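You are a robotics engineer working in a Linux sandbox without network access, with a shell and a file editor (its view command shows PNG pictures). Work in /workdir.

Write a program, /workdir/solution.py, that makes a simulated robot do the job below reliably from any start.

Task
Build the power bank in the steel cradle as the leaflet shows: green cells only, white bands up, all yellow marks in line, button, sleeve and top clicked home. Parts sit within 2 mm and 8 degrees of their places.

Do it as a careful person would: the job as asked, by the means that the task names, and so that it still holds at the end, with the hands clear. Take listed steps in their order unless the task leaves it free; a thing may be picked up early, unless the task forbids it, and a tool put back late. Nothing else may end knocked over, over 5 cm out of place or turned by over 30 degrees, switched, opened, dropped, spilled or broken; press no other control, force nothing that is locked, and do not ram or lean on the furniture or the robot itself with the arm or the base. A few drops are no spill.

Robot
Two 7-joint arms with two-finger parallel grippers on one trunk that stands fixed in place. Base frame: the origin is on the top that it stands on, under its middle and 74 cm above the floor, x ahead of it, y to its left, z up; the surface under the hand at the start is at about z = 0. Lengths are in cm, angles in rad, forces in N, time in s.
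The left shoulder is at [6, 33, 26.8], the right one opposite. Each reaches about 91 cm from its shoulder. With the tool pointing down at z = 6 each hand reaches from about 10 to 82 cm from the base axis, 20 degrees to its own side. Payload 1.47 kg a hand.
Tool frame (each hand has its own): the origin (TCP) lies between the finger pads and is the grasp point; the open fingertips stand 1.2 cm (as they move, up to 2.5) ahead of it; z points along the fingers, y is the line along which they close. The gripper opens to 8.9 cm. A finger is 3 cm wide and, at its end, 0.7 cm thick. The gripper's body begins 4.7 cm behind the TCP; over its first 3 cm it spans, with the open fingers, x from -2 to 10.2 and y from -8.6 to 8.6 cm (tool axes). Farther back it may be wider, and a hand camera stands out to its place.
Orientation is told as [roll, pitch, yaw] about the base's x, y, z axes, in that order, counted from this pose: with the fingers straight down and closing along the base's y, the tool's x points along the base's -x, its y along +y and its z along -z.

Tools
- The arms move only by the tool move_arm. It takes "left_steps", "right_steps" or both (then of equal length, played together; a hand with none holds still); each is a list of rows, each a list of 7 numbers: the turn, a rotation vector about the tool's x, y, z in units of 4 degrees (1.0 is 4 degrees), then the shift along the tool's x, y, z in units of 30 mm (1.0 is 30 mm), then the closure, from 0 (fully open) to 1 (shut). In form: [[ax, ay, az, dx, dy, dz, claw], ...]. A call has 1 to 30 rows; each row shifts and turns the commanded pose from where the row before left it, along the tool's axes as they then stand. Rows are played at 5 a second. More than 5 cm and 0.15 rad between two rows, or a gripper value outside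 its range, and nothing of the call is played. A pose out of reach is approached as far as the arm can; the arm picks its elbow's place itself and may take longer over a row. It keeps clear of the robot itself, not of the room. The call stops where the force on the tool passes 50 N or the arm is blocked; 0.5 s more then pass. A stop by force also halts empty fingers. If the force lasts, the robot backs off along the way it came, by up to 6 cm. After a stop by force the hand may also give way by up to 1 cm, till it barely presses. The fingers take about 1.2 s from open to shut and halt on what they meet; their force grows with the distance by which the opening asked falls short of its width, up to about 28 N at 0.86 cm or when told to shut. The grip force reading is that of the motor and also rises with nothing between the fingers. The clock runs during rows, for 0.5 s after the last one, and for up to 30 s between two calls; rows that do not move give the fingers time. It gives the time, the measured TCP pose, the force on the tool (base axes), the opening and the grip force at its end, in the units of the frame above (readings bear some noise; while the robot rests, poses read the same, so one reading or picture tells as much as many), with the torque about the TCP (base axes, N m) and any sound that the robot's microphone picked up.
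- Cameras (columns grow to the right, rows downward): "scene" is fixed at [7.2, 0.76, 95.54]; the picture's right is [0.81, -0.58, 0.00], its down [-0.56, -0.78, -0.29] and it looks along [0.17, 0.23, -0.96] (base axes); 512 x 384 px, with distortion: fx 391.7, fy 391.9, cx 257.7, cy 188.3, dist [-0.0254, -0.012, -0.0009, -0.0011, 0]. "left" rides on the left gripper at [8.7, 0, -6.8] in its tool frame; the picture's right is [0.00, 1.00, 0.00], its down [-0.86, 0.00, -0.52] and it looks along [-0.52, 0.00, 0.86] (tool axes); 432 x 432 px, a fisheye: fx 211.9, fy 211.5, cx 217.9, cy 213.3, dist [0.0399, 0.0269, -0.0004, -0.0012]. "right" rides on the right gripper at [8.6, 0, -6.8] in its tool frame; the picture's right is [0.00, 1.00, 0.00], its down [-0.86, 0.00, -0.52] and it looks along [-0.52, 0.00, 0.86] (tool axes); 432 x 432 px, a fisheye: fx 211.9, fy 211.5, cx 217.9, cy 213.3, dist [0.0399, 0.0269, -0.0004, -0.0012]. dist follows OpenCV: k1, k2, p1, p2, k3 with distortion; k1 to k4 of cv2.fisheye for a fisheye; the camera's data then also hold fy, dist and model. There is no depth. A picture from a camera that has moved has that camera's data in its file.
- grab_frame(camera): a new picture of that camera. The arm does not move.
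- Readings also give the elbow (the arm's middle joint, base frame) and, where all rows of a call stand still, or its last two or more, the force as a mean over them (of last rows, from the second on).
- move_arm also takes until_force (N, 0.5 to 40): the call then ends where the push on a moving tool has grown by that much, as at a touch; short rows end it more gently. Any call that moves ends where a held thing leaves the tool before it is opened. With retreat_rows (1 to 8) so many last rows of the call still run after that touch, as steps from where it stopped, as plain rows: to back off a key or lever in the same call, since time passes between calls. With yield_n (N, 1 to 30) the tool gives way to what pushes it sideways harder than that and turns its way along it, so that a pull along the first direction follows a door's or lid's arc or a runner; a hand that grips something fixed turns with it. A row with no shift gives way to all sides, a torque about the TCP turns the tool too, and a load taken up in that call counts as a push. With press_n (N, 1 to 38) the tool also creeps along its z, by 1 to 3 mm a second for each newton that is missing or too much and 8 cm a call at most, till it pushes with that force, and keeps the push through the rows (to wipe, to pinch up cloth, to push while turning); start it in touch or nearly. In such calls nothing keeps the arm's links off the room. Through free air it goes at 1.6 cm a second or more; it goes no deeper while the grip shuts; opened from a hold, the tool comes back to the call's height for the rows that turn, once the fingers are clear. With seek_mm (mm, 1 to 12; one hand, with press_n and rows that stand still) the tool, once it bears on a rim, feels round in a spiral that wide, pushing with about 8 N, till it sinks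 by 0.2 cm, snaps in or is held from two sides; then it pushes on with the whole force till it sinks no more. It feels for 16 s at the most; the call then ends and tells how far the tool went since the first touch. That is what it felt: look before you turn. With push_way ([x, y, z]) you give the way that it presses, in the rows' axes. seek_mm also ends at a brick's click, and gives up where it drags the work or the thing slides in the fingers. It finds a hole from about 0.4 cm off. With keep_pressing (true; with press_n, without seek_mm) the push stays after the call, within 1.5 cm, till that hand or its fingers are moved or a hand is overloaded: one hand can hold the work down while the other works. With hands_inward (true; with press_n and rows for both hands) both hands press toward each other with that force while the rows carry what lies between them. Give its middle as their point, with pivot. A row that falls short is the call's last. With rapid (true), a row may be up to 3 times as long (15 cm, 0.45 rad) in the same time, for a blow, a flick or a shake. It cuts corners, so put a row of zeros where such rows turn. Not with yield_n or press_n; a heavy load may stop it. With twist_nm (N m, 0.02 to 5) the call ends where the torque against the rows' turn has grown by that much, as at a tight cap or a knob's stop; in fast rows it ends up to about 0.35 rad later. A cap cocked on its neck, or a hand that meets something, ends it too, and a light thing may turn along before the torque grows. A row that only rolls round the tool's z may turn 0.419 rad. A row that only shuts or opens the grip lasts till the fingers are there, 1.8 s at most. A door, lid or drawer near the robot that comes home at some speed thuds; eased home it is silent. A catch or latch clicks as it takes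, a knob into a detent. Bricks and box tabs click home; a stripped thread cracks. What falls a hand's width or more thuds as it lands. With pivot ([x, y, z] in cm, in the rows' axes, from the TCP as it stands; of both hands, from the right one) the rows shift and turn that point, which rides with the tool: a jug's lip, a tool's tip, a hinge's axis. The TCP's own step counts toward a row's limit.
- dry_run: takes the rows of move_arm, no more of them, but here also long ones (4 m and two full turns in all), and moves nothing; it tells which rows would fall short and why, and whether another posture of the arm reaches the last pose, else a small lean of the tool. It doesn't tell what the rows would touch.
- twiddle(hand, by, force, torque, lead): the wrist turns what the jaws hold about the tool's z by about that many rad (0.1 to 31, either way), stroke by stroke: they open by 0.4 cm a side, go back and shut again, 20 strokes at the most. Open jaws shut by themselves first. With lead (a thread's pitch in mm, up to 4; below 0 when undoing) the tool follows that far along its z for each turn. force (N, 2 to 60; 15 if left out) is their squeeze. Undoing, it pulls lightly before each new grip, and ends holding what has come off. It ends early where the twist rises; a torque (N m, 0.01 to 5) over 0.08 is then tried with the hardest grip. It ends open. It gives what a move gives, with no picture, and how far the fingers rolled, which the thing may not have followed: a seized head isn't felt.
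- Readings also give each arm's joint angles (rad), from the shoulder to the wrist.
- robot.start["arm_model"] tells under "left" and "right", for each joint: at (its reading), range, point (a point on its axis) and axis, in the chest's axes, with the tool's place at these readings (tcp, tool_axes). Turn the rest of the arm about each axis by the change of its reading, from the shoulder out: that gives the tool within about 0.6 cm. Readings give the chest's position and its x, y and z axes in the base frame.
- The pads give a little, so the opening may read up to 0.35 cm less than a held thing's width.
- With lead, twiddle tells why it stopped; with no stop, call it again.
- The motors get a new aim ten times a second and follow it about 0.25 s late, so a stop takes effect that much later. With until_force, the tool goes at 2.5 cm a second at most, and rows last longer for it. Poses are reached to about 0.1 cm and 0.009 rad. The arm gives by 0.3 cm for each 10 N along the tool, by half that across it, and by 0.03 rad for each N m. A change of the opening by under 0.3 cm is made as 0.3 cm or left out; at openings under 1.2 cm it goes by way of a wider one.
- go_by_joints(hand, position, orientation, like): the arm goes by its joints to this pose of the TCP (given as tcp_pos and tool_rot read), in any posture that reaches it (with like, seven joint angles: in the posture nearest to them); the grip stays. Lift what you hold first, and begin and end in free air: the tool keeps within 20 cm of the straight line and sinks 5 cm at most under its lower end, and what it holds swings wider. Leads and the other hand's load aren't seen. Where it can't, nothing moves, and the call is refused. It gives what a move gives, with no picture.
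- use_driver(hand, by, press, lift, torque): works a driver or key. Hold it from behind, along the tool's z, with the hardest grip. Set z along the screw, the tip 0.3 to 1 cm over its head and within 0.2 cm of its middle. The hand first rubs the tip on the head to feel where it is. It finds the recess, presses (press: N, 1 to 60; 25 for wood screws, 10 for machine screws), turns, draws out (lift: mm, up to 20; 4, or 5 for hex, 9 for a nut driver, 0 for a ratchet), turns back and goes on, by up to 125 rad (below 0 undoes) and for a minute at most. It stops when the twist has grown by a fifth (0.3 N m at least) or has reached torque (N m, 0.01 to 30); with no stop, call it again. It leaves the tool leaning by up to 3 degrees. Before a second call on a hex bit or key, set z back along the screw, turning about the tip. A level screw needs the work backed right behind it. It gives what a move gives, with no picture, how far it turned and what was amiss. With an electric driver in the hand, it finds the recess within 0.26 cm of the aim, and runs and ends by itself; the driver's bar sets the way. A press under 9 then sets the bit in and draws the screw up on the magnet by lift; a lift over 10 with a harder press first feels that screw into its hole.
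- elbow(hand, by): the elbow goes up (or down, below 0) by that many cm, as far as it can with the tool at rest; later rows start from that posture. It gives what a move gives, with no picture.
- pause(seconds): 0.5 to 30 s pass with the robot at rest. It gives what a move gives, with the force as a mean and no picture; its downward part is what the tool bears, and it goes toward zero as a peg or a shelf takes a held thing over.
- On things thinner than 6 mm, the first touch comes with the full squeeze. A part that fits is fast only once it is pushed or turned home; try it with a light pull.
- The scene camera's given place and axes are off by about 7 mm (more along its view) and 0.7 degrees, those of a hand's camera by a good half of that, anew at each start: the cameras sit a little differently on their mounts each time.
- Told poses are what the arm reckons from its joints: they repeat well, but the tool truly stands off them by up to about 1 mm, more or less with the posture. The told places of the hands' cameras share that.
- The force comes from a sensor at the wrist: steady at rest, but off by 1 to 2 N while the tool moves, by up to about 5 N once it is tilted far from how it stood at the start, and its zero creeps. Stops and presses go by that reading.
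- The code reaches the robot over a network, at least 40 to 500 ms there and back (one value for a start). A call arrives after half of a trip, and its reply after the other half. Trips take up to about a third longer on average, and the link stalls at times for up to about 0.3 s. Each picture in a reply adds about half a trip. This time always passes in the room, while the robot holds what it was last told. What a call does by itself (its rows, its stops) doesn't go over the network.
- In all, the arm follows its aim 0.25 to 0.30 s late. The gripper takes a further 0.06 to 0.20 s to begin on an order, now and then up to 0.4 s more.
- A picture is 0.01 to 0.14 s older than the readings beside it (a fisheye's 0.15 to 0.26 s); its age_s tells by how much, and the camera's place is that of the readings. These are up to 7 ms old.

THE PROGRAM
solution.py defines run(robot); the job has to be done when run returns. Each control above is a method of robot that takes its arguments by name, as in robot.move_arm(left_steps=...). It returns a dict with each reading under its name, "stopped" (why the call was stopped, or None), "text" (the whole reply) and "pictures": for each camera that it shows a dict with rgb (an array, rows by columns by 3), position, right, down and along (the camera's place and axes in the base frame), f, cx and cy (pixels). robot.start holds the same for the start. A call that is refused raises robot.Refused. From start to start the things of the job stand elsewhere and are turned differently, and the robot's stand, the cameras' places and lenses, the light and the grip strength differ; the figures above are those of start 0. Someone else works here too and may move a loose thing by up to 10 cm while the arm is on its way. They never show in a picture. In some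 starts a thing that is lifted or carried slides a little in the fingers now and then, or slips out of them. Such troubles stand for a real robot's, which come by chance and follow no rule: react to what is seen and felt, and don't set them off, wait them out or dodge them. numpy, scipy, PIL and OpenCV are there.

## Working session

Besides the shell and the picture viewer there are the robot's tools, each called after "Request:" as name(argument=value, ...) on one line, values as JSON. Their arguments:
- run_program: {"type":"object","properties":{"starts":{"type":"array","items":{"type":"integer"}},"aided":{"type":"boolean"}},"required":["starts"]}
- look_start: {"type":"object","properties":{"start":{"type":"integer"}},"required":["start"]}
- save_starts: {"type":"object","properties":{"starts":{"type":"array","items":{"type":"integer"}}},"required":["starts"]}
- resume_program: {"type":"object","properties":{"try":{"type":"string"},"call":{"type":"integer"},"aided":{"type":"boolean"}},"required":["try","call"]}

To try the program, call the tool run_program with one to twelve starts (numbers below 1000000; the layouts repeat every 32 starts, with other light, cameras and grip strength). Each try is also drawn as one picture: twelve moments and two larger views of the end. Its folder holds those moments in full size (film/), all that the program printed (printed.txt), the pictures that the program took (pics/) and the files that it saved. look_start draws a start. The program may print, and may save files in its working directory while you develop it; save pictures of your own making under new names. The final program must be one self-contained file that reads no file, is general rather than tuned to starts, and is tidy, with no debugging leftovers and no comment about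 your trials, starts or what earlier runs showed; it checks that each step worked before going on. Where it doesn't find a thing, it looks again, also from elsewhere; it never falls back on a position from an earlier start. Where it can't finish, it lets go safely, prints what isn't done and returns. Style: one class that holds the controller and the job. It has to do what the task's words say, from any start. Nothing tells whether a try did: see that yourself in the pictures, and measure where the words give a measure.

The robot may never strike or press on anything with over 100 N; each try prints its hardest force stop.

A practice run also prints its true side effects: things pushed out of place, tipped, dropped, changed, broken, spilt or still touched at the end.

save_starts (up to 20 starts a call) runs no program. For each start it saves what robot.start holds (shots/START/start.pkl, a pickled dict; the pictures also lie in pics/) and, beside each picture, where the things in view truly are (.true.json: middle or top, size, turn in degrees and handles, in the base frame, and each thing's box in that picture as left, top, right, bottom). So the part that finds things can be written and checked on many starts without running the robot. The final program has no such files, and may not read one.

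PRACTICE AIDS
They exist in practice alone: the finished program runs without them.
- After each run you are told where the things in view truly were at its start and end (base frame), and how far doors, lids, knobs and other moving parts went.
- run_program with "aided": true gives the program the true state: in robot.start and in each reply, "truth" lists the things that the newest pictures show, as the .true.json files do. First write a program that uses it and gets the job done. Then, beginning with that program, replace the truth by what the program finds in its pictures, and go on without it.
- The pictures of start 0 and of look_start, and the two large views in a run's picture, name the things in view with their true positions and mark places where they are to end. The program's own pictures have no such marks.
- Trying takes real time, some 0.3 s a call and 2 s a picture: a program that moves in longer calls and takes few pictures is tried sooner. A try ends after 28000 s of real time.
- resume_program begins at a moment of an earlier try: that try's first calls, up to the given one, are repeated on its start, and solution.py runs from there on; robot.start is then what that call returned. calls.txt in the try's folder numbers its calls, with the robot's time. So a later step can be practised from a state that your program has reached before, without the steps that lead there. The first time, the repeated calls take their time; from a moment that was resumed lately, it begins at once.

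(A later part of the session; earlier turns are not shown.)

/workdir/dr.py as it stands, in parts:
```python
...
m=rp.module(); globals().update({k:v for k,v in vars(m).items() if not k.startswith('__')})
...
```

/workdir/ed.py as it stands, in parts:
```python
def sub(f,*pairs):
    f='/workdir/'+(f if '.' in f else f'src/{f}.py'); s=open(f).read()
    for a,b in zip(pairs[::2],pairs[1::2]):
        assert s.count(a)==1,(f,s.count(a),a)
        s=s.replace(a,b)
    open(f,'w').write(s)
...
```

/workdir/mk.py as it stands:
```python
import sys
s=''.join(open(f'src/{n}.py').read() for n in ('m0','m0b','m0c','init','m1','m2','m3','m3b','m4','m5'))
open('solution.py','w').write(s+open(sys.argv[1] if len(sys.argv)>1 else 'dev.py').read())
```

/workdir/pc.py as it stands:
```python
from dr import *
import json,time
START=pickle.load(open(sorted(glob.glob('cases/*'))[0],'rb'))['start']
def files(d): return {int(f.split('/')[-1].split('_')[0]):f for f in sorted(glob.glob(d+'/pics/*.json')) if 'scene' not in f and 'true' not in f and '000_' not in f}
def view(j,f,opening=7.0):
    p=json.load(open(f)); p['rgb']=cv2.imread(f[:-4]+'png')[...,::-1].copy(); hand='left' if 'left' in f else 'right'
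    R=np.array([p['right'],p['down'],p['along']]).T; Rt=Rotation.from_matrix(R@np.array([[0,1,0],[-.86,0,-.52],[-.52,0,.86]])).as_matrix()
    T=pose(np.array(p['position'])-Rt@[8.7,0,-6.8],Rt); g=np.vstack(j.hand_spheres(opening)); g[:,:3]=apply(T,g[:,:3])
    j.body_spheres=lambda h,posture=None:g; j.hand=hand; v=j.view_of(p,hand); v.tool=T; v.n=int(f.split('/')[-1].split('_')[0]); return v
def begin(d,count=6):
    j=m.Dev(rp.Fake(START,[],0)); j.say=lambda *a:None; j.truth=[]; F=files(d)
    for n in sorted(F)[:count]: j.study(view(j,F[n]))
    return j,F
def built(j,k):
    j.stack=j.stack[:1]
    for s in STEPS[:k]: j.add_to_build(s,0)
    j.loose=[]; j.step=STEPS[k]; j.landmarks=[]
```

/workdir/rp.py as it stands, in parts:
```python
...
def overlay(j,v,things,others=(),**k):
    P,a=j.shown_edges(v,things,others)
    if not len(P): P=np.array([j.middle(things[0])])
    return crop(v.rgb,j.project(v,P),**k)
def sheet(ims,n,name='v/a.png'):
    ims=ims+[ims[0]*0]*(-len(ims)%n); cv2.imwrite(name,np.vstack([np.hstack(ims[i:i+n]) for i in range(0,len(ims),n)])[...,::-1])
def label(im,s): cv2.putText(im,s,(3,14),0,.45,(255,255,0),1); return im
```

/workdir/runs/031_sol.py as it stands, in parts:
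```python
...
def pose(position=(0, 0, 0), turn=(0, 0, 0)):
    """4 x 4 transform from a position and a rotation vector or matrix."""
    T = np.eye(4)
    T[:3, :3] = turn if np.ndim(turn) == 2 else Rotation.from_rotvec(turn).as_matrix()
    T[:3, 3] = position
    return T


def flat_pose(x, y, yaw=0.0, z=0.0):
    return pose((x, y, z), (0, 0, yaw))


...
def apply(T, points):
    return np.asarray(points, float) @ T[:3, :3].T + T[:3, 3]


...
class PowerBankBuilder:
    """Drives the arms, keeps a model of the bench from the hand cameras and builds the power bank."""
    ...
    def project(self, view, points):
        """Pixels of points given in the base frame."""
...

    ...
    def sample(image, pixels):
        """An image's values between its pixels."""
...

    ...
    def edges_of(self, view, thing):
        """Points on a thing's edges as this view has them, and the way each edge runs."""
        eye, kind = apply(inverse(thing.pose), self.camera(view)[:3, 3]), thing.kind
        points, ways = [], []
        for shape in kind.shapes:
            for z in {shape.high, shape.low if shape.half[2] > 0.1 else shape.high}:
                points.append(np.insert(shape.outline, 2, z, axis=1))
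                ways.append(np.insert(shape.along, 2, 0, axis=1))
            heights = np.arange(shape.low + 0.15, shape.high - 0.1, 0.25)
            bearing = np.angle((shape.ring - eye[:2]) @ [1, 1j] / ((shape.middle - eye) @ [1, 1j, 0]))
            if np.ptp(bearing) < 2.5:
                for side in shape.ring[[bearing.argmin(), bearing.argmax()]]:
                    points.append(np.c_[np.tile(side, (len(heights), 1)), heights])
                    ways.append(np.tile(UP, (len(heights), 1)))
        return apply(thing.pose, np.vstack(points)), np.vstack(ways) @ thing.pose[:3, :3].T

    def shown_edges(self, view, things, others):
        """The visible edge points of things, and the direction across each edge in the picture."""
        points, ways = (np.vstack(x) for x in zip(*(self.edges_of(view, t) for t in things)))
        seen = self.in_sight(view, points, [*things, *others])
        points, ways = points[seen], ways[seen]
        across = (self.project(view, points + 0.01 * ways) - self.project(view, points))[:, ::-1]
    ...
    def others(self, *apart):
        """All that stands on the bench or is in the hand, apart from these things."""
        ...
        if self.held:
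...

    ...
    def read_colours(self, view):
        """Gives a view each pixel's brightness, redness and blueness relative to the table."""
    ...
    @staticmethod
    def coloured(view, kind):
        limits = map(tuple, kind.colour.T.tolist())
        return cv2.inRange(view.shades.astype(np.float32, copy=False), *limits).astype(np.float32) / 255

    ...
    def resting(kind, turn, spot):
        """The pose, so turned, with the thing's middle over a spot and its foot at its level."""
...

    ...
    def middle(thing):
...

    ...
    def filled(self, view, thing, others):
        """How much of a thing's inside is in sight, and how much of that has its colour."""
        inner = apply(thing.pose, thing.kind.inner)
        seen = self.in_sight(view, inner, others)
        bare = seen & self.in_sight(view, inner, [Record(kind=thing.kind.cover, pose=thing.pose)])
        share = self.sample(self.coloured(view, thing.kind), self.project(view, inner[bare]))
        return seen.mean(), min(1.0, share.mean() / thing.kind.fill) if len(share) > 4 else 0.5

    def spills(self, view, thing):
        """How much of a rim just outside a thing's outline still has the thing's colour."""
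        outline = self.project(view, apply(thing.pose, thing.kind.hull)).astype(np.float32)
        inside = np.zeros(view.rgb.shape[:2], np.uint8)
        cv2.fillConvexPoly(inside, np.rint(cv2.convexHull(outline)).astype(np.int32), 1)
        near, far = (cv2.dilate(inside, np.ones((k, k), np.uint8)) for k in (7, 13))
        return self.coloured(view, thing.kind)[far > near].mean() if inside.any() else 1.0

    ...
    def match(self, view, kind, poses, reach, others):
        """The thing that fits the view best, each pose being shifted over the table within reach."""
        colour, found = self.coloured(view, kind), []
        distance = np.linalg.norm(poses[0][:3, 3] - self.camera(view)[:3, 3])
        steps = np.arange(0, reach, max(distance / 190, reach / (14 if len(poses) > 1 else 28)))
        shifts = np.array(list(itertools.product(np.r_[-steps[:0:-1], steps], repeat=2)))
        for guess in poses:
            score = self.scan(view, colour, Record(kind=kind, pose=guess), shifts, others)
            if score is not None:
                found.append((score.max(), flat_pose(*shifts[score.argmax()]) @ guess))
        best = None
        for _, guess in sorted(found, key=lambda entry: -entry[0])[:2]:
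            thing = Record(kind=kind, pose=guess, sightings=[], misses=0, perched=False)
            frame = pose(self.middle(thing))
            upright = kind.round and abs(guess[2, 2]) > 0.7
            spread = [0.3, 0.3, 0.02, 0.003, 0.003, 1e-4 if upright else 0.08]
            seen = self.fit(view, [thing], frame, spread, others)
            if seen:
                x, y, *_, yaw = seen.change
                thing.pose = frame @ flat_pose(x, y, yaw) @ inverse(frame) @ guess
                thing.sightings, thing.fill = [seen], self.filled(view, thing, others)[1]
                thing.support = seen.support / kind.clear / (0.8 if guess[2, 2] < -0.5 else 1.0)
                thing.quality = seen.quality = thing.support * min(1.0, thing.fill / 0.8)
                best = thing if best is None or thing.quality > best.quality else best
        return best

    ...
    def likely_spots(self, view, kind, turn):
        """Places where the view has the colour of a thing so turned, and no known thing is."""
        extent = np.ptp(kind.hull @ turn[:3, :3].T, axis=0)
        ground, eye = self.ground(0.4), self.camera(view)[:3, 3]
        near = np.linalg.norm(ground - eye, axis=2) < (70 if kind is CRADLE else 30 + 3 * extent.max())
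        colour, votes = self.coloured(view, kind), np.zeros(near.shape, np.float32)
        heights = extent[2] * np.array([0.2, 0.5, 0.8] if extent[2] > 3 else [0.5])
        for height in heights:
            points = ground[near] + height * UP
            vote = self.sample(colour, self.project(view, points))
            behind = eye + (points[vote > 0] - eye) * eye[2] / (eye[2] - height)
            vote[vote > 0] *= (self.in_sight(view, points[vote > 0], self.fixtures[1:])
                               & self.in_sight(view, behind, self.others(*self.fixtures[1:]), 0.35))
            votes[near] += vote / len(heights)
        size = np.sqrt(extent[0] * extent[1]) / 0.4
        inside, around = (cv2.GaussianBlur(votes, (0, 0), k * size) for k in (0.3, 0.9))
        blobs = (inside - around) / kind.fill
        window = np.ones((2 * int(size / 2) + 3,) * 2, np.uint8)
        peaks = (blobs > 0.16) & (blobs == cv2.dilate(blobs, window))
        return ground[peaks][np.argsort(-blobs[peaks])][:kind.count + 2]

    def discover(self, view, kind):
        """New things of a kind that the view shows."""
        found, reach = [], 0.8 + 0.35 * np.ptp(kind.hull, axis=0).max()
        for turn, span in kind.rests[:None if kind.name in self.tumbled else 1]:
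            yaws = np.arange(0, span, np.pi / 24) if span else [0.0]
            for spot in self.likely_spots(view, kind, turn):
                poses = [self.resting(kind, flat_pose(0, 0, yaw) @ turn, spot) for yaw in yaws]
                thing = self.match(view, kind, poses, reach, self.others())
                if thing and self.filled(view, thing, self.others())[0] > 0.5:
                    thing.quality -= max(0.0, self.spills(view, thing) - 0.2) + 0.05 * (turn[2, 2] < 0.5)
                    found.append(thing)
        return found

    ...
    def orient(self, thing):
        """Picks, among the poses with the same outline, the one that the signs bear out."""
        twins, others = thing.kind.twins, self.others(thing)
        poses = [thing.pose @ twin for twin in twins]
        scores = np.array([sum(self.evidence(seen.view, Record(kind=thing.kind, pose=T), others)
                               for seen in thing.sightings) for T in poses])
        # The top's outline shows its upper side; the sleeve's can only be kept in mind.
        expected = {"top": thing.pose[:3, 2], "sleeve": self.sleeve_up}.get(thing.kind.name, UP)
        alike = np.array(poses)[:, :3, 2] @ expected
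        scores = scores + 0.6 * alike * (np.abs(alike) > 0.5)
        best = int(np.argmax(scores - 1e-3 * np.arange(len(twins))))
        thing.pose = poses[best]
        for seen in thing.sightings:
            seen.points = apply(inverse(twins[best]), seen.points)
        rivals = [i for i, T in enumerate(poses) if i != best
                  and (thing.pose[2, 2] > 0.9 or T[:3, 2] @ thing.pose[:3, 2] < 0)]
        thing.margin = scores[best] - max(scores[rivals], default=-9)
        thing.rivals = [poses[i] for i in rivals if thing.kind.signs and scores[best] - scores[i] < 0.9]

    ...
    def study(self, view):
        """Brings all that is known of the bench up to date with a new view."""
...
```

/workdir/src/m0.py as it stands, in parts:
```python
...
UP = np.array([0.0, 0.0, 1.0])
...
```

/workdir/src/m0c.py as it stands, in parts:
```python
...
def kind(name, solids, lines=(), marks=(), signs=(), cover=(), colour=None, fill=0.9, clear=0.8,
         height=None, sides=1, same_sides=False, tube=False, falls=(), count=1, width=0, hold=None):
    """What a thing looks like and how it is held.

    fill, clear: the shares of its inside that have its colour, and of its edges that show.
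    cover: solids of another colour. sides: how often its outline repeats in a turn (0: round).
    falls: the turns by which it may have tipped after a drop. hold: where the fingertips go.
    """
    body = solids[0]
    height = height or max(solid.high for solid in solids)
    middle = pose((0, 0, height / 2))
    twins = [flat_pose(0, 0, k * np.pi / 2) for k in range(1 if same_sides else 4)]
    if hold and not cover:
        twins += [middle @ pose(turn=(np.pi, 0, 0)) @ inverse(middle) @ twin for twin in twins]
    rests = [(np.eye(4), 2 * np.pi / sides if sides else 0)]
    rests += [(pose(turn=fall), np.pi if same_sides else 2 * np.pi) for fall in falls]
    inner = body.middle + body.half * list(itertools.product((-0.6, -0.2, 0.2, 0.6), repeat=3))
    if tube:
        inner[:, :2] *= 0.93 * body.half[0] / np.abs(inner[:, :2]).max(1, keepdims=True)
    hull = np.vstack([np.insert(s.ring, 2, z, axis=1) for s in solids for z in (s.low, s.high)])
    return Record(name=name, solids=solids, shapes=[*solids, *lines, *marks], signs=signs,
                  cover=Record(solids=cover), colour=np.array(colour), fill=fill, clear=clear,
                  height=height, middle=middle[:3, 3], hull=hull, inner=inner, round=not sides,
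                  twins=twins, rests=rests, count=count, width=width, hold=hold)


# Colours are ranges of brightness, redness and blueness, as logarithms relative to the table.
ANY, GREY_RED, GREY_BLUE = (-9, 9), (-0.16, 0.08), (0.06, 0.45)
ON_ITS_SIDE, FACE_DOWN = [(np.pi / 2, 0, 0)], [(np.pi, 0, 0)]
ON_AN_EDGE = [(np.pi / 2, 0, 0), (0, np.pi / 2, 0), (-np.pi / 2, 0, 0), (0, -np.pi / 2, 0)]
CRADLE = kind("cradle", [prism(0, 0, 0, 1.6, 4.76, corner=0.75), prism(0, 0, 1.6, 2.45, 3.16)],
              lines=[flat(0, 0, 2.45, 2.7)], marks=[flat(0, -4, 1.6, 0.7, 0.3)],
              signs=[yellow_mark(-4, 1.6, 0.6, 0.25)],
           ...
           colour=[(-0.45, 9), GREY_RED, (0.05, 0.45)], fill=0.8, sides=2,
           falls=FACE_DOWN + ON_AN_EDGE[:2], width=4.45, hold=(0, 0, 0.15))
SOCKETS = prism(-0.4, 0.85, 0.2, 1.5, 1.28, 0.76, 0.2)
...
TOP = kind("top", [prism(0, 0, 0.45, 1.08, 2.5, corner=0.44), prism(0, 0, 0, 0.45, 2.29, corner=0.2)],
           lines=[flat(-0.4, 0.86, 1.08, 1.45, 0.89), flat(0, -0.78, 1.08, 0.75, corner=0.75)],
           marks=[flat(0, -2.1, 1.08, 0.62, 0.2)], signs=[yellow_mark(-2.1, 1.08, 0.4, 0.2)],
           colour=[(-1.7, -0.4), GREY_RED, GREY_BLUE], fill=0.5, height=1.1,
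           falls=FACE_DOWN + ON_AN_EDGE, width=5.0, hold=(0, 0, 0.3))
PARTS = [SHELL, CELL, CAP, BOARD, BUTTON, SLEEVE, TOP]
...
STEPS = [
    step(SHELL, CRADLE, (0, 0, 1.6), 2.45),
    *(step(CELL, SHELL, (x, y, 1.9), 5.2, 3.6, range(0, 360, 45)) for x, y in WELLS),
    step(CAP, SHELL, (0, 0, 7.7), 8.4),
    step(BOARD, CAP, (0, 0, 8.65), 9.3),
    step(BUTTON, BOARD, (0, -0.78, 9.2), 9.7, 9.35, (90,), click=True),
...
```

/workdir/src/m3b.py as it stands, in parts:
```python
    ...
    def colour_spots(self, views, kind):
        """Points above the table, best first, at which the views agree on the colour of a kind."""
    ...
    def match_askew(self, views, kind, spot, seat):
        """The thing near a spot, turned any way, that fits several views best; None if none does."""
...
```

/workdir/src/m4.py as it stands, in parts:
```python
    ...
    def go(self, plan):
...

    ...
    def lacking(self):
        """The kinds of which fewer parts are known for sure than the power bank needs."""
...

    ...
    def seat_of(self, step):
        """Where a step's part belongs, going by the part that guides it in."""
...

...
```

View /workdir/v/a.png

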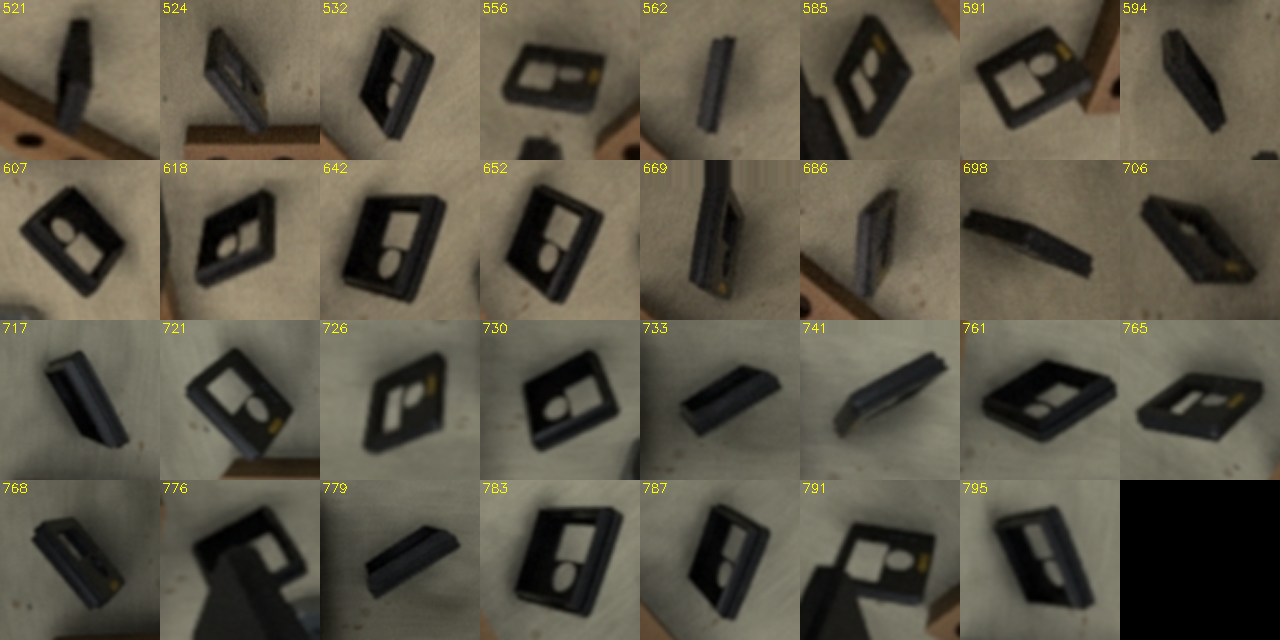

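```bash
cd /workdir && cat > t7.py <<'E'
from pc import *
j,F=begin('runs/032_start5038',8); built(j,9); c=np.array([40.7,31.4,2.5]); ims=[]
TOP.colour=np.array([(-9,-0.4),(-0.27,0.1),(-0.1,0.45)])
for n in (521,524,532,556,562,585,591,594,607,618,642,652,686,698,706):
    v=view(j,F[n],6); j.read_colours(v)
    poses=[j.resting(TOP,flat_pose(0,0,y)@T,c*(1,1,0)) for T,_ in TOP.rests[2:] for y in np.arange(48)*np.pi/24]
    t=j.match(v,TOP,poses,1.5,j.others()); ims.append(rp.label(rp.overlay(j,v,[t],j.others(),size=250),'%d %.2f f%.2f sp%.2f'%(n,t.sightings[0].support,t.fill,j.spills(v,t))))
    s=j.sample(v.shades,j.project(v,apply(t.pose,TOP.inner))); s=s[s[:,0]<-0.5]
    print(n,j.middle(t),t.pose[:3,2],t.pose[:3,1],np.percentile(s,[10,50,90],axis=0).T.ravel())
rp.sheet(ims,5)
E
time python3 t7.py
```

```text
521 [40.65 31.45  2.5 ] [-0.99  0.17  0.  ] [-0.  0. -1.] [-1.92 -1.54 -1.06 -0.05 -0.01  0.02 -0.02  0.08  0.16]
524 [40.78 31.58  2.5 ] [-0.99  0.14  0.  ] [-0.  0. -1.] [-1.27 -0.83 -0.63 -0.05 -0.03  0.   -0.01  0.12  0.19]
532 [41.05 31.35  2.5 ] [ 0.92 -0.39  0.  ] [-0.  0.  1.] [-2.06 -1.09 -0.64 -0.08 -0.03  0.01  0.02  0.12  0.19]
556 [40.59 31.41  2.5 ] [ 0.99 -0.15  0.  ] [0.15 0.99 0.  ] [-1.44 -1.25 -0.78 -0.02  0.    0.04 -0.05 -0.01  0.04]
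562 [40.48 30.5   2.5 ] [-0.98  0.18  0.  ] [ 0. -0.  1.] [-0.84 -0.81 -0.75 -0.05 -0.03  0.    0.11  0.15  0.19]
585 [40.66 31.35  2.5 ] [ 0.99 -0.16  0.  ] [0.16 0.99 0.  ] [-1.51 -1.31 -0.81 -0.01  0.02  0.09 -0.22 -0.04  0.02]
591 [40.64 31.33  2.5 ] [ 0.99 -0.16  0.  ] [0.16 0.99 0.  ] [-1.41 -1.23 -0.67  0.    0.02  0.03 -0.02  0.02  0.05]
594 [40.6  30.79  2.5 ] [-0.99  0.16  0.  ] [ 0. -0.  1.] [-1.97 -1.45 -1.24 -0.09 -0.04  0.01  0.01  0.11  0.17]
607 [40.75 31.3   2.5 ] [ 1. -0.  0.] [ 0. -0. -1.] [-2.08 -1.39 -0.71 -0.06 -0.02  0.03  0.01  0.09  0.17]
618 [40.98 31.37  2.5 ] [-0.98  0.17  0.  ] [ 0. -0.  1.] [-2.33 -1.31 -0.7  -0.1  -0.01  0.03  0.01  0.07  0.15]
642 [40.62 31.31  2.5 ] [ 0.98 -0.22  0.  ] [-0.22 -0.98  0.  ] [-2.18 -1.57 -0.83 -0.07 -0.03  0.01 -0.03  0.08  0.18]
652 [40.74 31.49  2.5 ] [ 0.95 -0.3   0.  ] [ 0. -0. -1.] [-2.2  -1.49 -0.95 -0.14 -0.04 -0.   -0.02  0.11  0.17]
686 [40.68 31.45  2.5 ] [-0.99  0.16  0.  ] [ 0. -0.  1.] [-1.1  -0.82 -0.63 -0.05 -0.03 -0.01  0.04  0.13  0.18]
698 [40.72 31.3   2.5 ] [ 0.98 -0.18  0.  ] [0.18 0.98 0.  ] [-1.48 -1.13 -0.74 -0.04 -0.01  0.02 -0.05  0.07  0.15]
706 [40.68 31.31  2.5 ] [ 0.99 -0.13  0.  ] [-0.13 -0.99  0.  ] [-1.81 -1.19 -0.84 -0.04 -0.01  0.06 -0.11  0.03  0.1 ]
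real	0m49.684s
user	0m48.659s
sys	0m0.438s
```

View /workdir/v/a.png

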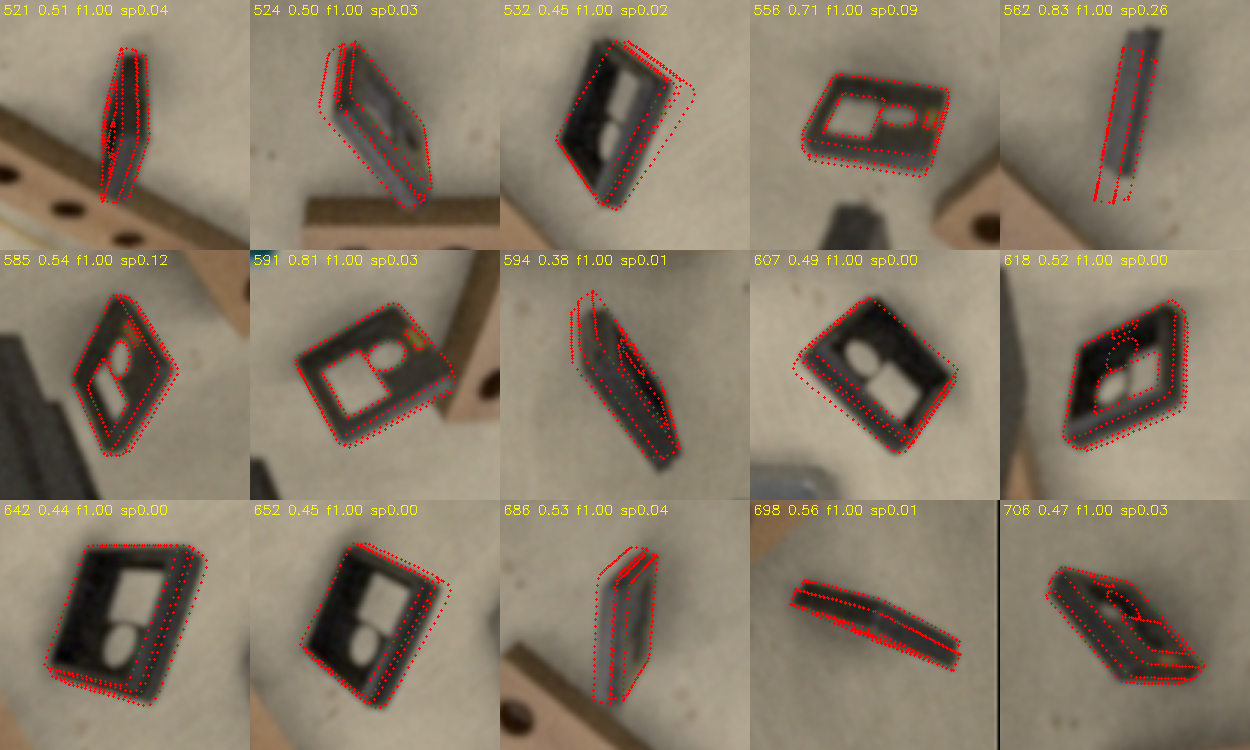

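```bash
cd /workdir && cat t_resume.py; echo ------; cat t_flip.py; echo -----; cat src/m0b.py; cat ed.py; cat resume.json | head -5; grep -n "" runs/032_start5038/calls.txt | sed -n '505,524p' | cut -c1-150
```

```text
_run=run
class Joined:
    def __init__(s,robot):
        import pickle,glob,json
        s.real=robot; s.Refused=robot.Refused; s.i=0
        for name,k in json.load(open('/workdir/resume.json')):
            start,log=pickle.load(open(glob.glob(f'/workdir/runs/*{name}*/log.pkl')[-1],'rb'))
            done=[i for i,e in enumerate(log) if e[2] is not None]
            r=log[done[k-1]][2]
            if np.allclose(r['left_tcp_pos'],robot.start['left_tcp_pos'],atol=.3) and np.allclose(r['right_tcp_pos'],robot.start['right_tcp_pos'],atol=.3):
                s.start,s.log=start,log[:done[k-1]+1]; return
        raise RuntimeError('no log fits')
    def __getattr__(s,name):
        def f(**a):
            if s.i>=len(s.log): return getattr(s.real,name)(**a)
            c,b,r=s.log[s.i]; s.i+=1
            if c!=name: raise RuntimeError(f'diverged at {s.i}: {name} vs {c}')
            if r is None: raise s.Refused('refused')
            return r
        return f
def run(robot): _run(Joined(robot))
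------
class Flip(Dev):
    force_turn=0
    def righting_turns(self,thing,closing):
        if not self.force_turn: return super().righting_turns(thing,closing)
        return {self.force_turn,-self.force_turn} if abs(closing@thing.pose[:3,2])<0.5 else set()
    def level_closings(self,thing):
        if self.force_turn and thing.kind is BOARD:
            aim=apply(thing.pose,(0,0,0.4)); return [(s*w,3.8,aim,0) for w in thing.pose[:3,:2].T for s in (1,-1)]
        return super().level_closings(thing)
    def sabotage(self,step,turns):
        for turn in turns:
            for attempt in range(4):
                try:
                    self.check_hold(); self.rise()
                    if not self.held:
                        thing=self.find(step.kind); self.force_turn=turn
                        try: g=self.turning_grip(thing)
                        finally: self.force_turn=0
                        if not g or not g.turn: self.say('SAB none',step.kind.name); break
                        for _ in range(4-self.views_taken[self.hand]):
                            self.look_for(np.array([self.middle(t)+t.kind.height*UP for t in self.loose]),np.ones(len(self.loose)))
                        self.failed_grips.append(g.goal); self.take(thing,g)
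                    self.prospect=lambda *a:1
                    try: self.put_down(step)
                    finally: del self.prospect
                    self.tumbled.add(step.kind.name); self.say('SAB done',step.kind.name,turn); break
                except Setback as e: self.say('SAB setback',e)
    def take(self,thing,grip):
        if grip.tries and not self.force_turn:
            self.say('SAB RECOVERED',self.err(thing)); raise StopIteration
        super().take(thing,grip)
    def carry_out(self,step):
        if abs(self.stack[0].pose[0,3]-27.6)<2: T=dict(button=[])
        elif any(t['name']=='steel cradle' for t in self.robot.start['truth']): T=dict(cap=[1.92],button=[1.1],top=[1.92])
        else: T=dict(board=[1.92],button=[1.1,1.1],top=[1.92])
        if step.kind.name in T:
            self.sabotage(step,T[step.kind.name])
            try: super().carry_out(step)
            except StopIteration: pass
            except Setback as e: self.say('SAB FAILED',e); self.withdraw(step); self.change_hands()
    def seat_of(self,step): return self.stack[0].pose@step.seat
    def stack_top(self): return 10
Dev=Flip
-----
def prism(x, y, low, high, half_x, half_y=None, corner=0.0):
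    """An upright solid whose outline is a rounded rectangle, with points along that outline."""
    half = np.array([half_x, half_y or half_x])
    angles = np.concatenate([np.linspace(0, np.pi / 2, 10) + k * np.pi / 2 for k in range(4)])
    quarter = np.repeat([(1, 1), (-1, 1), (-1, -1), (1, -1)], 10, axis=0)
    ring = (x, y) + quarter * (half - corner) + corner * np.c_[np.cos(angles), np.sin(angles)]
    closed = np.vstack([ring, ring[:1]])
    run = np.r_[0, np.cumsum(np.linalg.norm(np.diff(closed, axis=0), axis=1))]
    count = int(np.clip(run[-1] / 0.25, 12, 90))
    spots = (np.arange(count) + 0.5) * run[-1] / count
    outline, ahead = (np.column_stack([np.interp(s, run, axis) for axis in closed.T])
                      for s in (spots, spots + 0.01))
    sides = np.c_[np.cos(np.arange(16) * np.pi / 8), np.sin(np.arange(16) * np.pi / 8)]
    return Record(middle=np.array([x, y, (low + high) / 2]), half=np.r_[half, (high - low) / 2],
                  low=low, high=high, ring=ring, outline=outline, along=(ahead - outline) / 0.01,
                  normals=np.vstack([np.c_[sides, np.zeros(16)], UP, -UP]),
                  limits=np.r_[(sides @ ring.T).max(1), high, -low])


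def disc(x, y, low, high, radius):
    return prism(x, y, low, high, radius, corner=radius)


def flat(x, y, z, half_x, half_y=None, corner=0.0):
    """An outline drawn on a level face."""
    return prism(x, y, z, z, half_x, half_y, corner)


def sub(f,*pairs):
    f='/workdir/'+(f if '.' in f else f'src/{f}.py'); s=open(f).read()
    for a,b in zip(pairs[::2],pairs[1::2]):
        assert s.count(a)==1,(f,s.count(a),a)
        s=s.replace(a,b)
    open(f,'w').write(s)
def between(f,a,b,new):
    f='/workdir/'+(f if '.' in f else f'src/{f}.py'); s=open(f).read(); i=s.index(a); k=s.index(b,i+1) if b else len(s)
    open(f,'w').write(s[:i]+new+s[k:])
[["026_start2033",239],["026_start2029",540]]
505:505 1077.8 s go_by_joints
506:506 1079.2 s pause
507:507 1079.7 s grab_frame
508:508 1110.0 s go_by_joints
509:509 1111.6 s pause
510:510 1112.0 s grab_frame
511:511 1116.8 s go_by_joints
512:512 1119.3 s go_by_joints
513:513 1121.8 s go_by_joints
514:514 1123.3 s pause
515:515 1123.7 s grab_frame
516:516 1128.9 s go_by_joints
517:517 1130.4 s pause
518:518 1130.8 s grab_frame
519:519 1162.9 s go_by_joints
520:520 1164.9 s go_by_joints
521:521 1166.3 s pause
522:522 1166.7 s grab_frame
523:523 1172.6 s go_by_joints
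524:524 1174.2 s pause
```

```bash
cd /workdir && cat > tmp_ed.py <<'E'
from ed import *
sub('m0c',
'''         height=None, sides=1, same_sides=False, tube=False, falls=(), count=1, width=0, hold=None):''',
'''         height=None, sides=1, same_sides=False, tube=False, mouth=0, falls=(), fallen=(None, None),
         count=1, width=0, hold=None):''',
'''    falls: the turns by which it may have tipped after a drop. hold: where the fingertips go.
''',
'''    mouth: half the width of an open underside, through which the lines show as windows.
    falls: the turns by which it may have tipped after a drop; fallen: colour and clear for these.
    hold: where the fingertips go.
''',
'''    return Record(name=name, solids=solids, shapes=[*solids, *lines, *marks], signs=signs,
                  cover=Record(solids=cover), colour=np.array(colour), fill=fill, clear=clear,
                  height=height, middle=middle[:3, 3], hull=hull, inner=inner, round=not sides,
                  twins=twins, rests=rests, count=count, width=width, hold=hold)
''',
'''    return Record(name=name, solids=solids, shapes=[*solids, *lines, *marks], signs=signs,
                  cover=Record(solids=cover), colour=np.array(colour), fill=fill, clear=clear,
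                  fallen=Record(colour=np.array(fallen[0] or colour), clear=fallen[1] or clear),
                  windows=lines if mouth else (), mouth=mouth, height=height, middle=middle[:3, 3],
                  hull=hull, inner=inner, round=not sides, twins=twins, rests=rests, count=count,
                  width=width, hold=hold)


def looks(kind, turn):
    """The colour of a kind and the share of its edges that show, when it is so turned."""
    return kind if turn[2, 2] > 0.7 else kind.fallen
''',
'''           falls=FACE_DOWN + ON_AN_EDGE[:2], width=4.45''','''           falls=FACE_DOWN + ON_AN_EDGE[:2], fallen=(None, 0.64), width=4.45''',
'''fill=0.5, height=1.1,
           falls=FACE_DOWN + ON_AN_EDGE, width=5.0, hold=(0, 0, 0.3))''',
'''fill=0.5, height=1.1, mouth=2.1,
           falls=FACE_DOWN + ON_AN_EDGE, fallen=([(-9, -0.5), (-0.2, 0.1), (-0.1, 0.45)], 0.68),
           width=5.0, hold=(0, 0, 0.3))''')
sub('m2',
'''                    ways.append(np.tile(UP, (len(heights), 1)))
''',
'''                    ways.append(np.tile(UP, (len(heights), 1)))
        for shape in kind.windows if eye[2] < 0 else ():
            line = np.insert(shape.outline, 2, shape.high, axis=1)
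            line += (eye - line) * shape.high / (shape.high - eye[2])  # where its rays leave the underside
            shown = np.abs(line).max(1) < kind.mouth
            points.append(line[shown])
            ways.append(np.insert(shape.along[shown], 2, 0, axis=1))
''')
sub('m3',
'''    def coloured(view, kind):
        limits = map(tuple, kind.colour.T.tolist())''',
'''    def coloured(view, kind, turn=np.eye(3)):
        limits = map(tuple, looks(kind, turn).colour.T.tolist())''',
'self.sample(self.coloured(view, thing.kind), self','self.sample(self.coloured(view, thing.kind, thing.pose), self',
'return self.coloured(view, thing.kind)[far','return self.coloured(view, thing.kind, thing.pose)[far',
'colour, found = self.coloured(view, kind), []','colour, found = self.coloured(view, kind, poses[0]), []',
'seen.support / kind.clear / (0.8 if guess[2, 2] < -0.5 else 1.0)','seen.support / looks(kind, guess).clear',
'colour, votes = self.coloured(view, kind), np','colour, votes = self.coloured(view, kind, turn), np',
'''        for turn, span in kind.rests[:None if kind.name in self.tumbled else 1]:''',
'''        may_have_fallen = kind.name in self.tumbled and kind in self.lacking()
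        for turn, span in kind.rests[:None if may_have_fallen else 1]:''')
E
python3 tmp_ed.py && python3 mk.py && sed -i '/^TOP.colour/d' t7.py && time python3 t7.py | cut -c1-70; grep -n "class Record" -A8 src/m0.py; grep -n "Record" src/m0.py
```

```text
521 [40.65 31.45  2.5 ] [-0.99  0.17  0.  ] [-0.  0. -1.] [-1.92 -1.54
524 [40.8  31.59  2.5 ] [-0.99  0.14  0.  ] [-0.  0. -1.] [-1.27 -0.83
532 [40.86 31.38  2.5 ] [-0.99  0.1   0.  ] [ 0. -0.  1.] [-2.26 -1.92
556 [40.59 31.41  2.5 ] [ 0.99 -0.15  0.  ] [0.15 0.99 0.  ] [-1.44 -1
562 [40.48 30.5   2.5 ] [-0.98  0.18  0.  ] [ 0. -0.  1.] [-0.84 -0.81
585 [40.66 31.35  2.5 ] [ 0.99 -0.16  0.  ] [0.16 0.99 0.  ] [-1.51 -1
591 [40.64 31.33  2.5 ] [ 0.99 -0.16  0.  ] [0.16 0.99 0.  ] [-1.41 -1
594 [40.6  30.79  2.5 ] [-0.99  0.16  0.  ] [ 0. -0.  1.] [-1.97 -1.45
607 [40.58 31.4   2.5 ] [ 0.98 -0.19  0.  ] [0.19 0.98 0.  ] [-2.11 -1
618 [40.98 31.37  2.5 ] [-0.98  0.17  0.  ] [ 0. -0.  1.] [-2.33 -1.31
642 [40.6  31.31  2.5 ] [ 0.97 -0.24  0.  ] [0.24 0.97 0.  ] [-2.18 -1
652 [40.89 31.3   2.5 ] [-0.99  0.17  0.  ] [ 0. -0.  1.] [-2.31 -1.48
686 [40.68 31.45  2.5 ] [-0.99  0.16  0.  ] [ 0. -0.  1.] [-1.1  -0.82
698 [40.72 31.3   2.5 ] [ 0.98 -0.18  0.  ] [0.18 0.98 0.  ] [-1.48 -1
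706 [40.68 31.31  2.5 ] [ 0.99 -0.13  0.  ] [-0.13 -0.99  0.  ] [-1.81
11:from types import SimpleNamespace as Record
real	0m50.395s
user	0m49.206s
sys	0m0.409s
```

View /workdir/v/a.png

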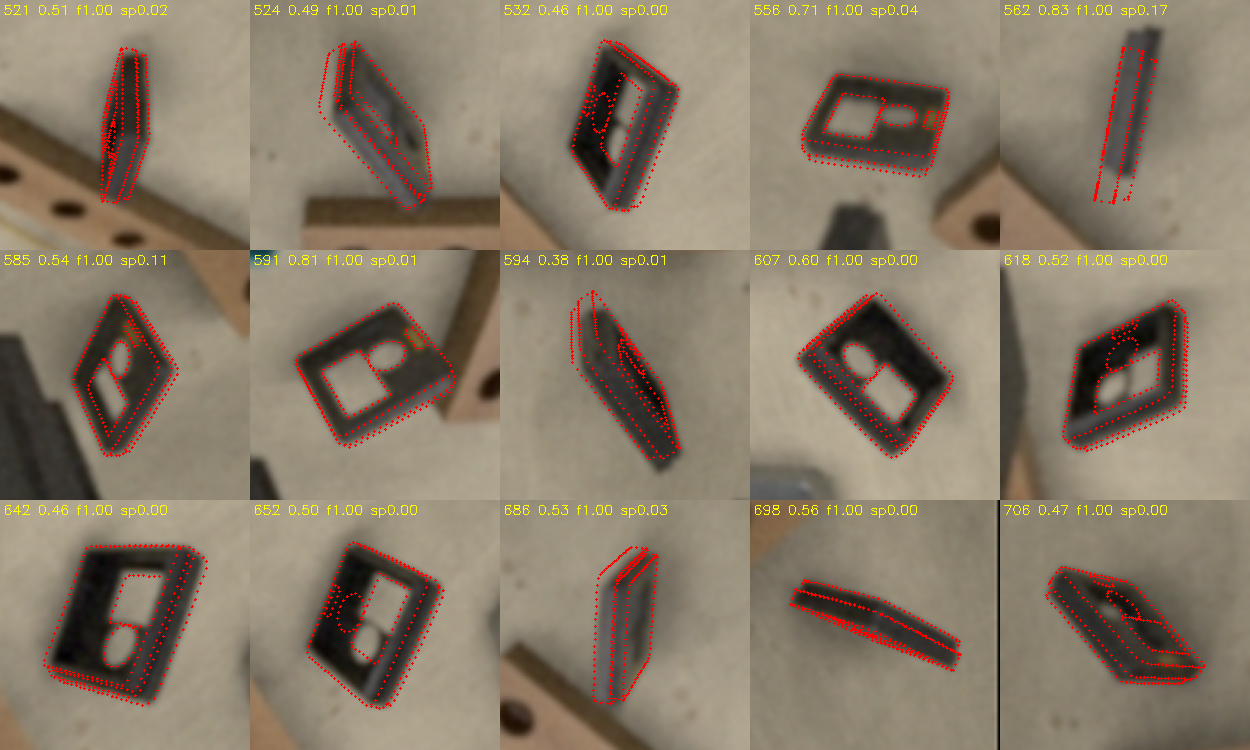

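```bash
cd /workdir && cat > tmp_ed.py <<'E'
from ed import *
sub('m0c','(-0.1, 0.45)], 0.68)','(-0.1, 0.45)], 0.64)')
sub('m3','''        # The top's outline shows its upper side; the sleeve's can only be kept in mind.
        expected = {"top": thing.pose[:3, 2], "sleeve"''','''        # A flat-lying top's outline shows its upper side; the sleeve's can only be kept in mind.
        expected = {"top": thing.pose[2, 2] * UP, "sleeve"''')
sub('pc.py','''    for n in sorted(F)[:count]: j.study(view(j,F[n]))
''','''    for f in sorted(glob.glob(d+'/pics/000_[lr]*.json')):
        if 'true' not in f: j.study(view(j,f,8.8))
    for n in sorted(F)[:count]: j.study(view(j,F[n]))
''')
E
python3 tmp_ed.py && python3 mk.py && (timeout 550 python3 t5.py 0 > o0.txt 2>&1 & timeout 550 python3 t5.py 1 > o1.txt 2>&1; wait); cat o0.txt o1.txt
```

```text
## runs/032_start5038 top [40.7 31.4  2.5]
521 d32     -         -     0.66/0.45 0.57/0.39 0.75/0.51 0.68/0.47 6.8s
524 d23 0.36/0.29 0.36/0.26 0.90/0.61 0.89/0.60 0.85/0.58 0.89/0.60 8.6s
532 d23 0.44/0.35 0.39/0.28 0.63/0.44 0.66/0.45 0.62/0.43 0.59/0.41 8.0s
556 d32 0.28/0.43 0.53/0.37 0.86/0.59 1.06/0.71 0.78/0.53 0.90/0.61 8.3s
562 d26 0.28/0.23 0.29/0.21 1.23/0.82 1.21/0.81 1.24/0.83 1.18/0.78 9.7s
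585 d30     -     0.34/0.33 0.80/0.54 0.79/0.54 0.72/0.49 0.72/0.49 9.3s
591 d29     -     0.45/0.32 0.74/0.51 1.24/0.82 0.84/0.57 0.87/0.59 10.2s
594 d22 0.23/0.18 0.29/0.22 0.56/0.39 0.51/0.36 0.74/0.51 0.57/0.40 8.4s
607 d26 0.38/0.44 0.52/0.36 0.73/0.50 0.87/0.59 0.61/0.42 0.69/0.47 10.1s
618 d29     -     0.44/0.31 0.77/0.52 0.69/0.48 0.76/0.52 0.71/0.49 9.6s
642 d26 0.26/0.44 0.49/0.35 0.66/0.46 0.68/0.47 0.66/0.46 0.59/0.41 9.1s
652 d26 0.41/0.53 0.52/0.37 0.74/0.50 0.74/0.50 0.63/0.43 0.68/0.47 10.7s
## runs/032_start5037 board [22.1  3.2  1. ]
521 d23 0.80/0.64 0.84/0.71 0.81/0.69 0.53/0.46 1.8s
527 d26 0.89/0.71 0.91/0.77 0.83/0.71 0.74/0.63 1.8s
533 d16 0.45/0.36 0.72/0.65 0.29/0.27 0.38/0.34 1.8s
537 d22 0.75/0.60 0.67/0.58 0.63/0.58 0.58/0.55 2.0s
542 d18 0.61/0.49 0.71/0.61 0.30/0.28 0.36/0.33 2.0s
545 d15     -         -         -         -     5.4s
548 d15 0.04/0.27     -         -         -     0.9s
553 d25 0.76/0.60 0.90/0.91 0.60/0.52 0.41/0.48 1.8s
557 d28 0.74/0.59 0.78/0.67 0.72/0.62 0.71/0.60 1.8s
## runs/032_start5037 board [42.  21.   1.7]
700 d20 0.07/0.38 0.07/0.17 0.92/0.83 0.52/0.45 1.8s
717 d28     -     0.46/0.66 0.92/0.78 0.71/0.61 1.8s
764 d30 0.20/0.26 0.33/0.32 0.79/0.67 0.56/0.49 1.8s
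767 d30     -         -         -         -     0.1s
794 d28     -     0.56/0.49 1.15/0.96 0.80/0.68 1.9s
821 d26 0.06/0.16 0.13/0.40 0.62/0.53 0.69/0.59 1.9s
878 d32 0.19/0.33 0.30/0.40 0.81/0.69 0.58/0.50 1.8s
886 d24 0.02/0.14 0.05/0.30 0.78/0.66 0.75/0.64 1.7s
909 d20 0.11/0.19 0.03/0.16 0.89/0.84 0.80/0.68 1.8s
## runs/029_start3047 board [47.  44.7  0.8]
255 d17 1.05/0.84 0.89/0.75 0.49/0.44 0.34/0.32 1.7s
258 d14 0.95/0.76 0.60/0.58 0.28/0.46 0.31/0.40 3.2s
263 d23 1.05/0.84 0.74/0.63 0.81/0.69 0.68/0.58 1.9s
268 d20 1.11/0.89 0.78/0.67 0.57/0.50 0.65/0.56 2.0s
271 d14 1.04/0.84 0.83/0.70 0.54/0.49 0.32/0.30 1.7s
274 d13 0.90/0.72 0.67/0.58 0.55/0.48 0.40/0.36 1.7s
278 d13 0.83/0.66 0.65/0.56 0.44/0.39 0.53/0.46 1.8s
## runs/030_start4018 board [26.8 58.7  1.7]
443 d30 0.25/0.32 0.61/0.53 0.84/0.71 0.81/0.69 1.7s
450 d29 0.25/0.26 0.41/0.43 0.58/0.51 0.59/0.51 2.0s
463 d25 0.45/0.36 0.59/0.51 0.55/0.48 0.34/0.41 1.8s
466 d26     -         -         -         -     0.0s
469 d21 0.31/0.24 0.39/0.35 0.98/0.83 0.61/0.53 1.8s
481 d27 0.27/0.21 0.62/0.53 1.00/0.84 0.87/0.74 1.7s
485 d24 0.07/0.18 0.25/0.56 0.72/0.62 0.57/0.54 1.8s
489 d23 0.25/0.22 0.28/0.63 0.57/0.50 0.41/0.37 1.7s
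501 d31 0.57/0.45 0.70/0.60 0.98/0.82 0.95/0.80 1.6s
## runs/030_start4025 board [56.1 42.7  1.8]
281 d28 0.27/0.38 0.17/0.37 0.60/0.52 0.65/0.56 1.8s
289 d28 0.33/0.26 0.17/0.41 0.42/0.38 0.41/0.37 1.7s
293 d23 0.49/0.39 0.71/0.61 1.15/0.96 1.18/0.99 1.8s
296 d28 0.40/0.32 0.56/0.49 0.38/0.73 0.45/0.70 1.7s
299 d20 0.05/0.09 0.02/0.11 0.58/0.57 0.80/0.68 1.8s
302 d25     -         -         -         -     0.1s
306 d28 0.23/0.25 0.87/0.73 0.81/0.69 1.17/0.98 1.7s
309 d28 0.14/0.16 0.11/0.24 0.54/0.47 0.91/0.77 1.6s
312 d27     -         -     0.66/0.60     -     0.5s
Traceback (most recent call last):
  File "/workdir/t5.py", line 30, in <module>
    dev('runs/030_start4018',BOARD,6,103); dev('runs/030_start4025',BOARD,6,98); dev('runs/027_start2033',BOARD,6,180); dev('runs/029_start3034',CAP,5,169)
                                                                                 ~~~^^^^^^^^^^^^^^^^^^^^^^^^^^^^^^^^^^
  File "/workdir/t5.py", line 26, in dev
    test(d,kind,k,c,G[r[0][0]-1],G[r[-1][0]-1])
                    ~^^^^^^^^^^^
IndexError: list index out of range
```

```bash
cd /workdir && cat > t8.py <<'E'
from pc import *
import sys
def go(d,k,c,groups):
    j,F=begin(d,8); built(j,k); kind=STEPS[k].kind; j.tumbled={kind.name}; ims=[]; c=np.array(c)
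    for g in groups:
        vs=[view(j,F[n],6) for n in g]
        for v in vs: j.read_colours(v)
        spots=[s for s in j.colour_spots(vs,kind)]; print(g,np.array(spots[:3]).round(1).tolist())
        spots=[s for s in spots if np.linalg.norm((s-c)[:2])<9]
        if not spots: continue
        t0=time.time(); t=m.PowerBankBuilder.match_askew(j,vs,kind,spots[0],j.seat_of(STEPS[k]))
        if t:
            print('  q %.2f'%t.quality,j.middle(t),t.pose[:3,2],'%.0fs'%(time.time()-t0),flush=True)
            ims+=[rp.label(rp.overlay(j,v,[t],j.others(),size=200),str(v.n)) for v in vs]
    return ims
if sys.argv[1]=='0': rp.sheet(go('runs/032_start5037',6,(22.1,3.2,1),[(521,527,553),(527,537,557),(533,542,553),(521,537,542)]),6,'v/a.png')
else: rp.sheet(go('runs/032_start5037',6,(42,21,1.7),[(700,717,794),(764,821,886)]),6,'v/b.png')
E
(timeout 550 python3 t8.py 0 > o0.txt 2>&1 & timeout 550 python3 t8.py 1 > o1.txt 2>&1; wait); cat o0.txt o1.txt; cat runs/032_start5037/printed.txt | cut -c1-70 | uniq -c
```

```text
(521, 527, 553) [[21.6, 3.5, 0.9], [7.1, -4.2, 12.3], [22.2, 7.1, 8.7]]
  q 1.04 [22.08  3.12  1.03] [-0.02  0.12  0.99] 12s
(527, 537, 557) [[21.0, 2.9, 0.9], [17.4, 6.5, 8.1]]
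  q 0.99 [22.18  3.12  0.93] [-0.03  0.1   0.99] 13s
(533, 542, 553) [[22.1, 1.1, 0.9], [10.7, -3.0, 11.7], [1.8, 12.0, 7.5]]
  q 1.12 [22.09  3.12  1.06] [-0.01  0.12  0.99] 12s
(521, 537, 542) [[20.9, 2.3, 0.9], [8.3, -3.0, 12.9]]
  q 1.06 [22.11  3.06  1.06] [-0.03  0.09  1.  ] 12s
(700, 717, 794) [[42.0, 19.7, 1.5], [32.3, -3.1, 5.1], [-3.6, 14.4, 8.1]]
  q 0.78 [41.4  19.34  1.91] [-0.48 -0.88 -0.06] 16s
(764, 821, 886) [[40.8, 20.3, 2.7]]
  q 0.74 [41.39 20.94  2.56] [0.47 0.84 0.26] 16s
      3 Setback: the cell slipped out of the fingers.
      1 Setback: the cap slipped out of the fingers.
      1 Setback: the board slipped out of the fingers.
     12 Setback: the board is not where it was.
      1 Setback: the board slipped out of the fingers.
      2 Setback: the fingers met something beside the top.
      1 The power bank is built.
```

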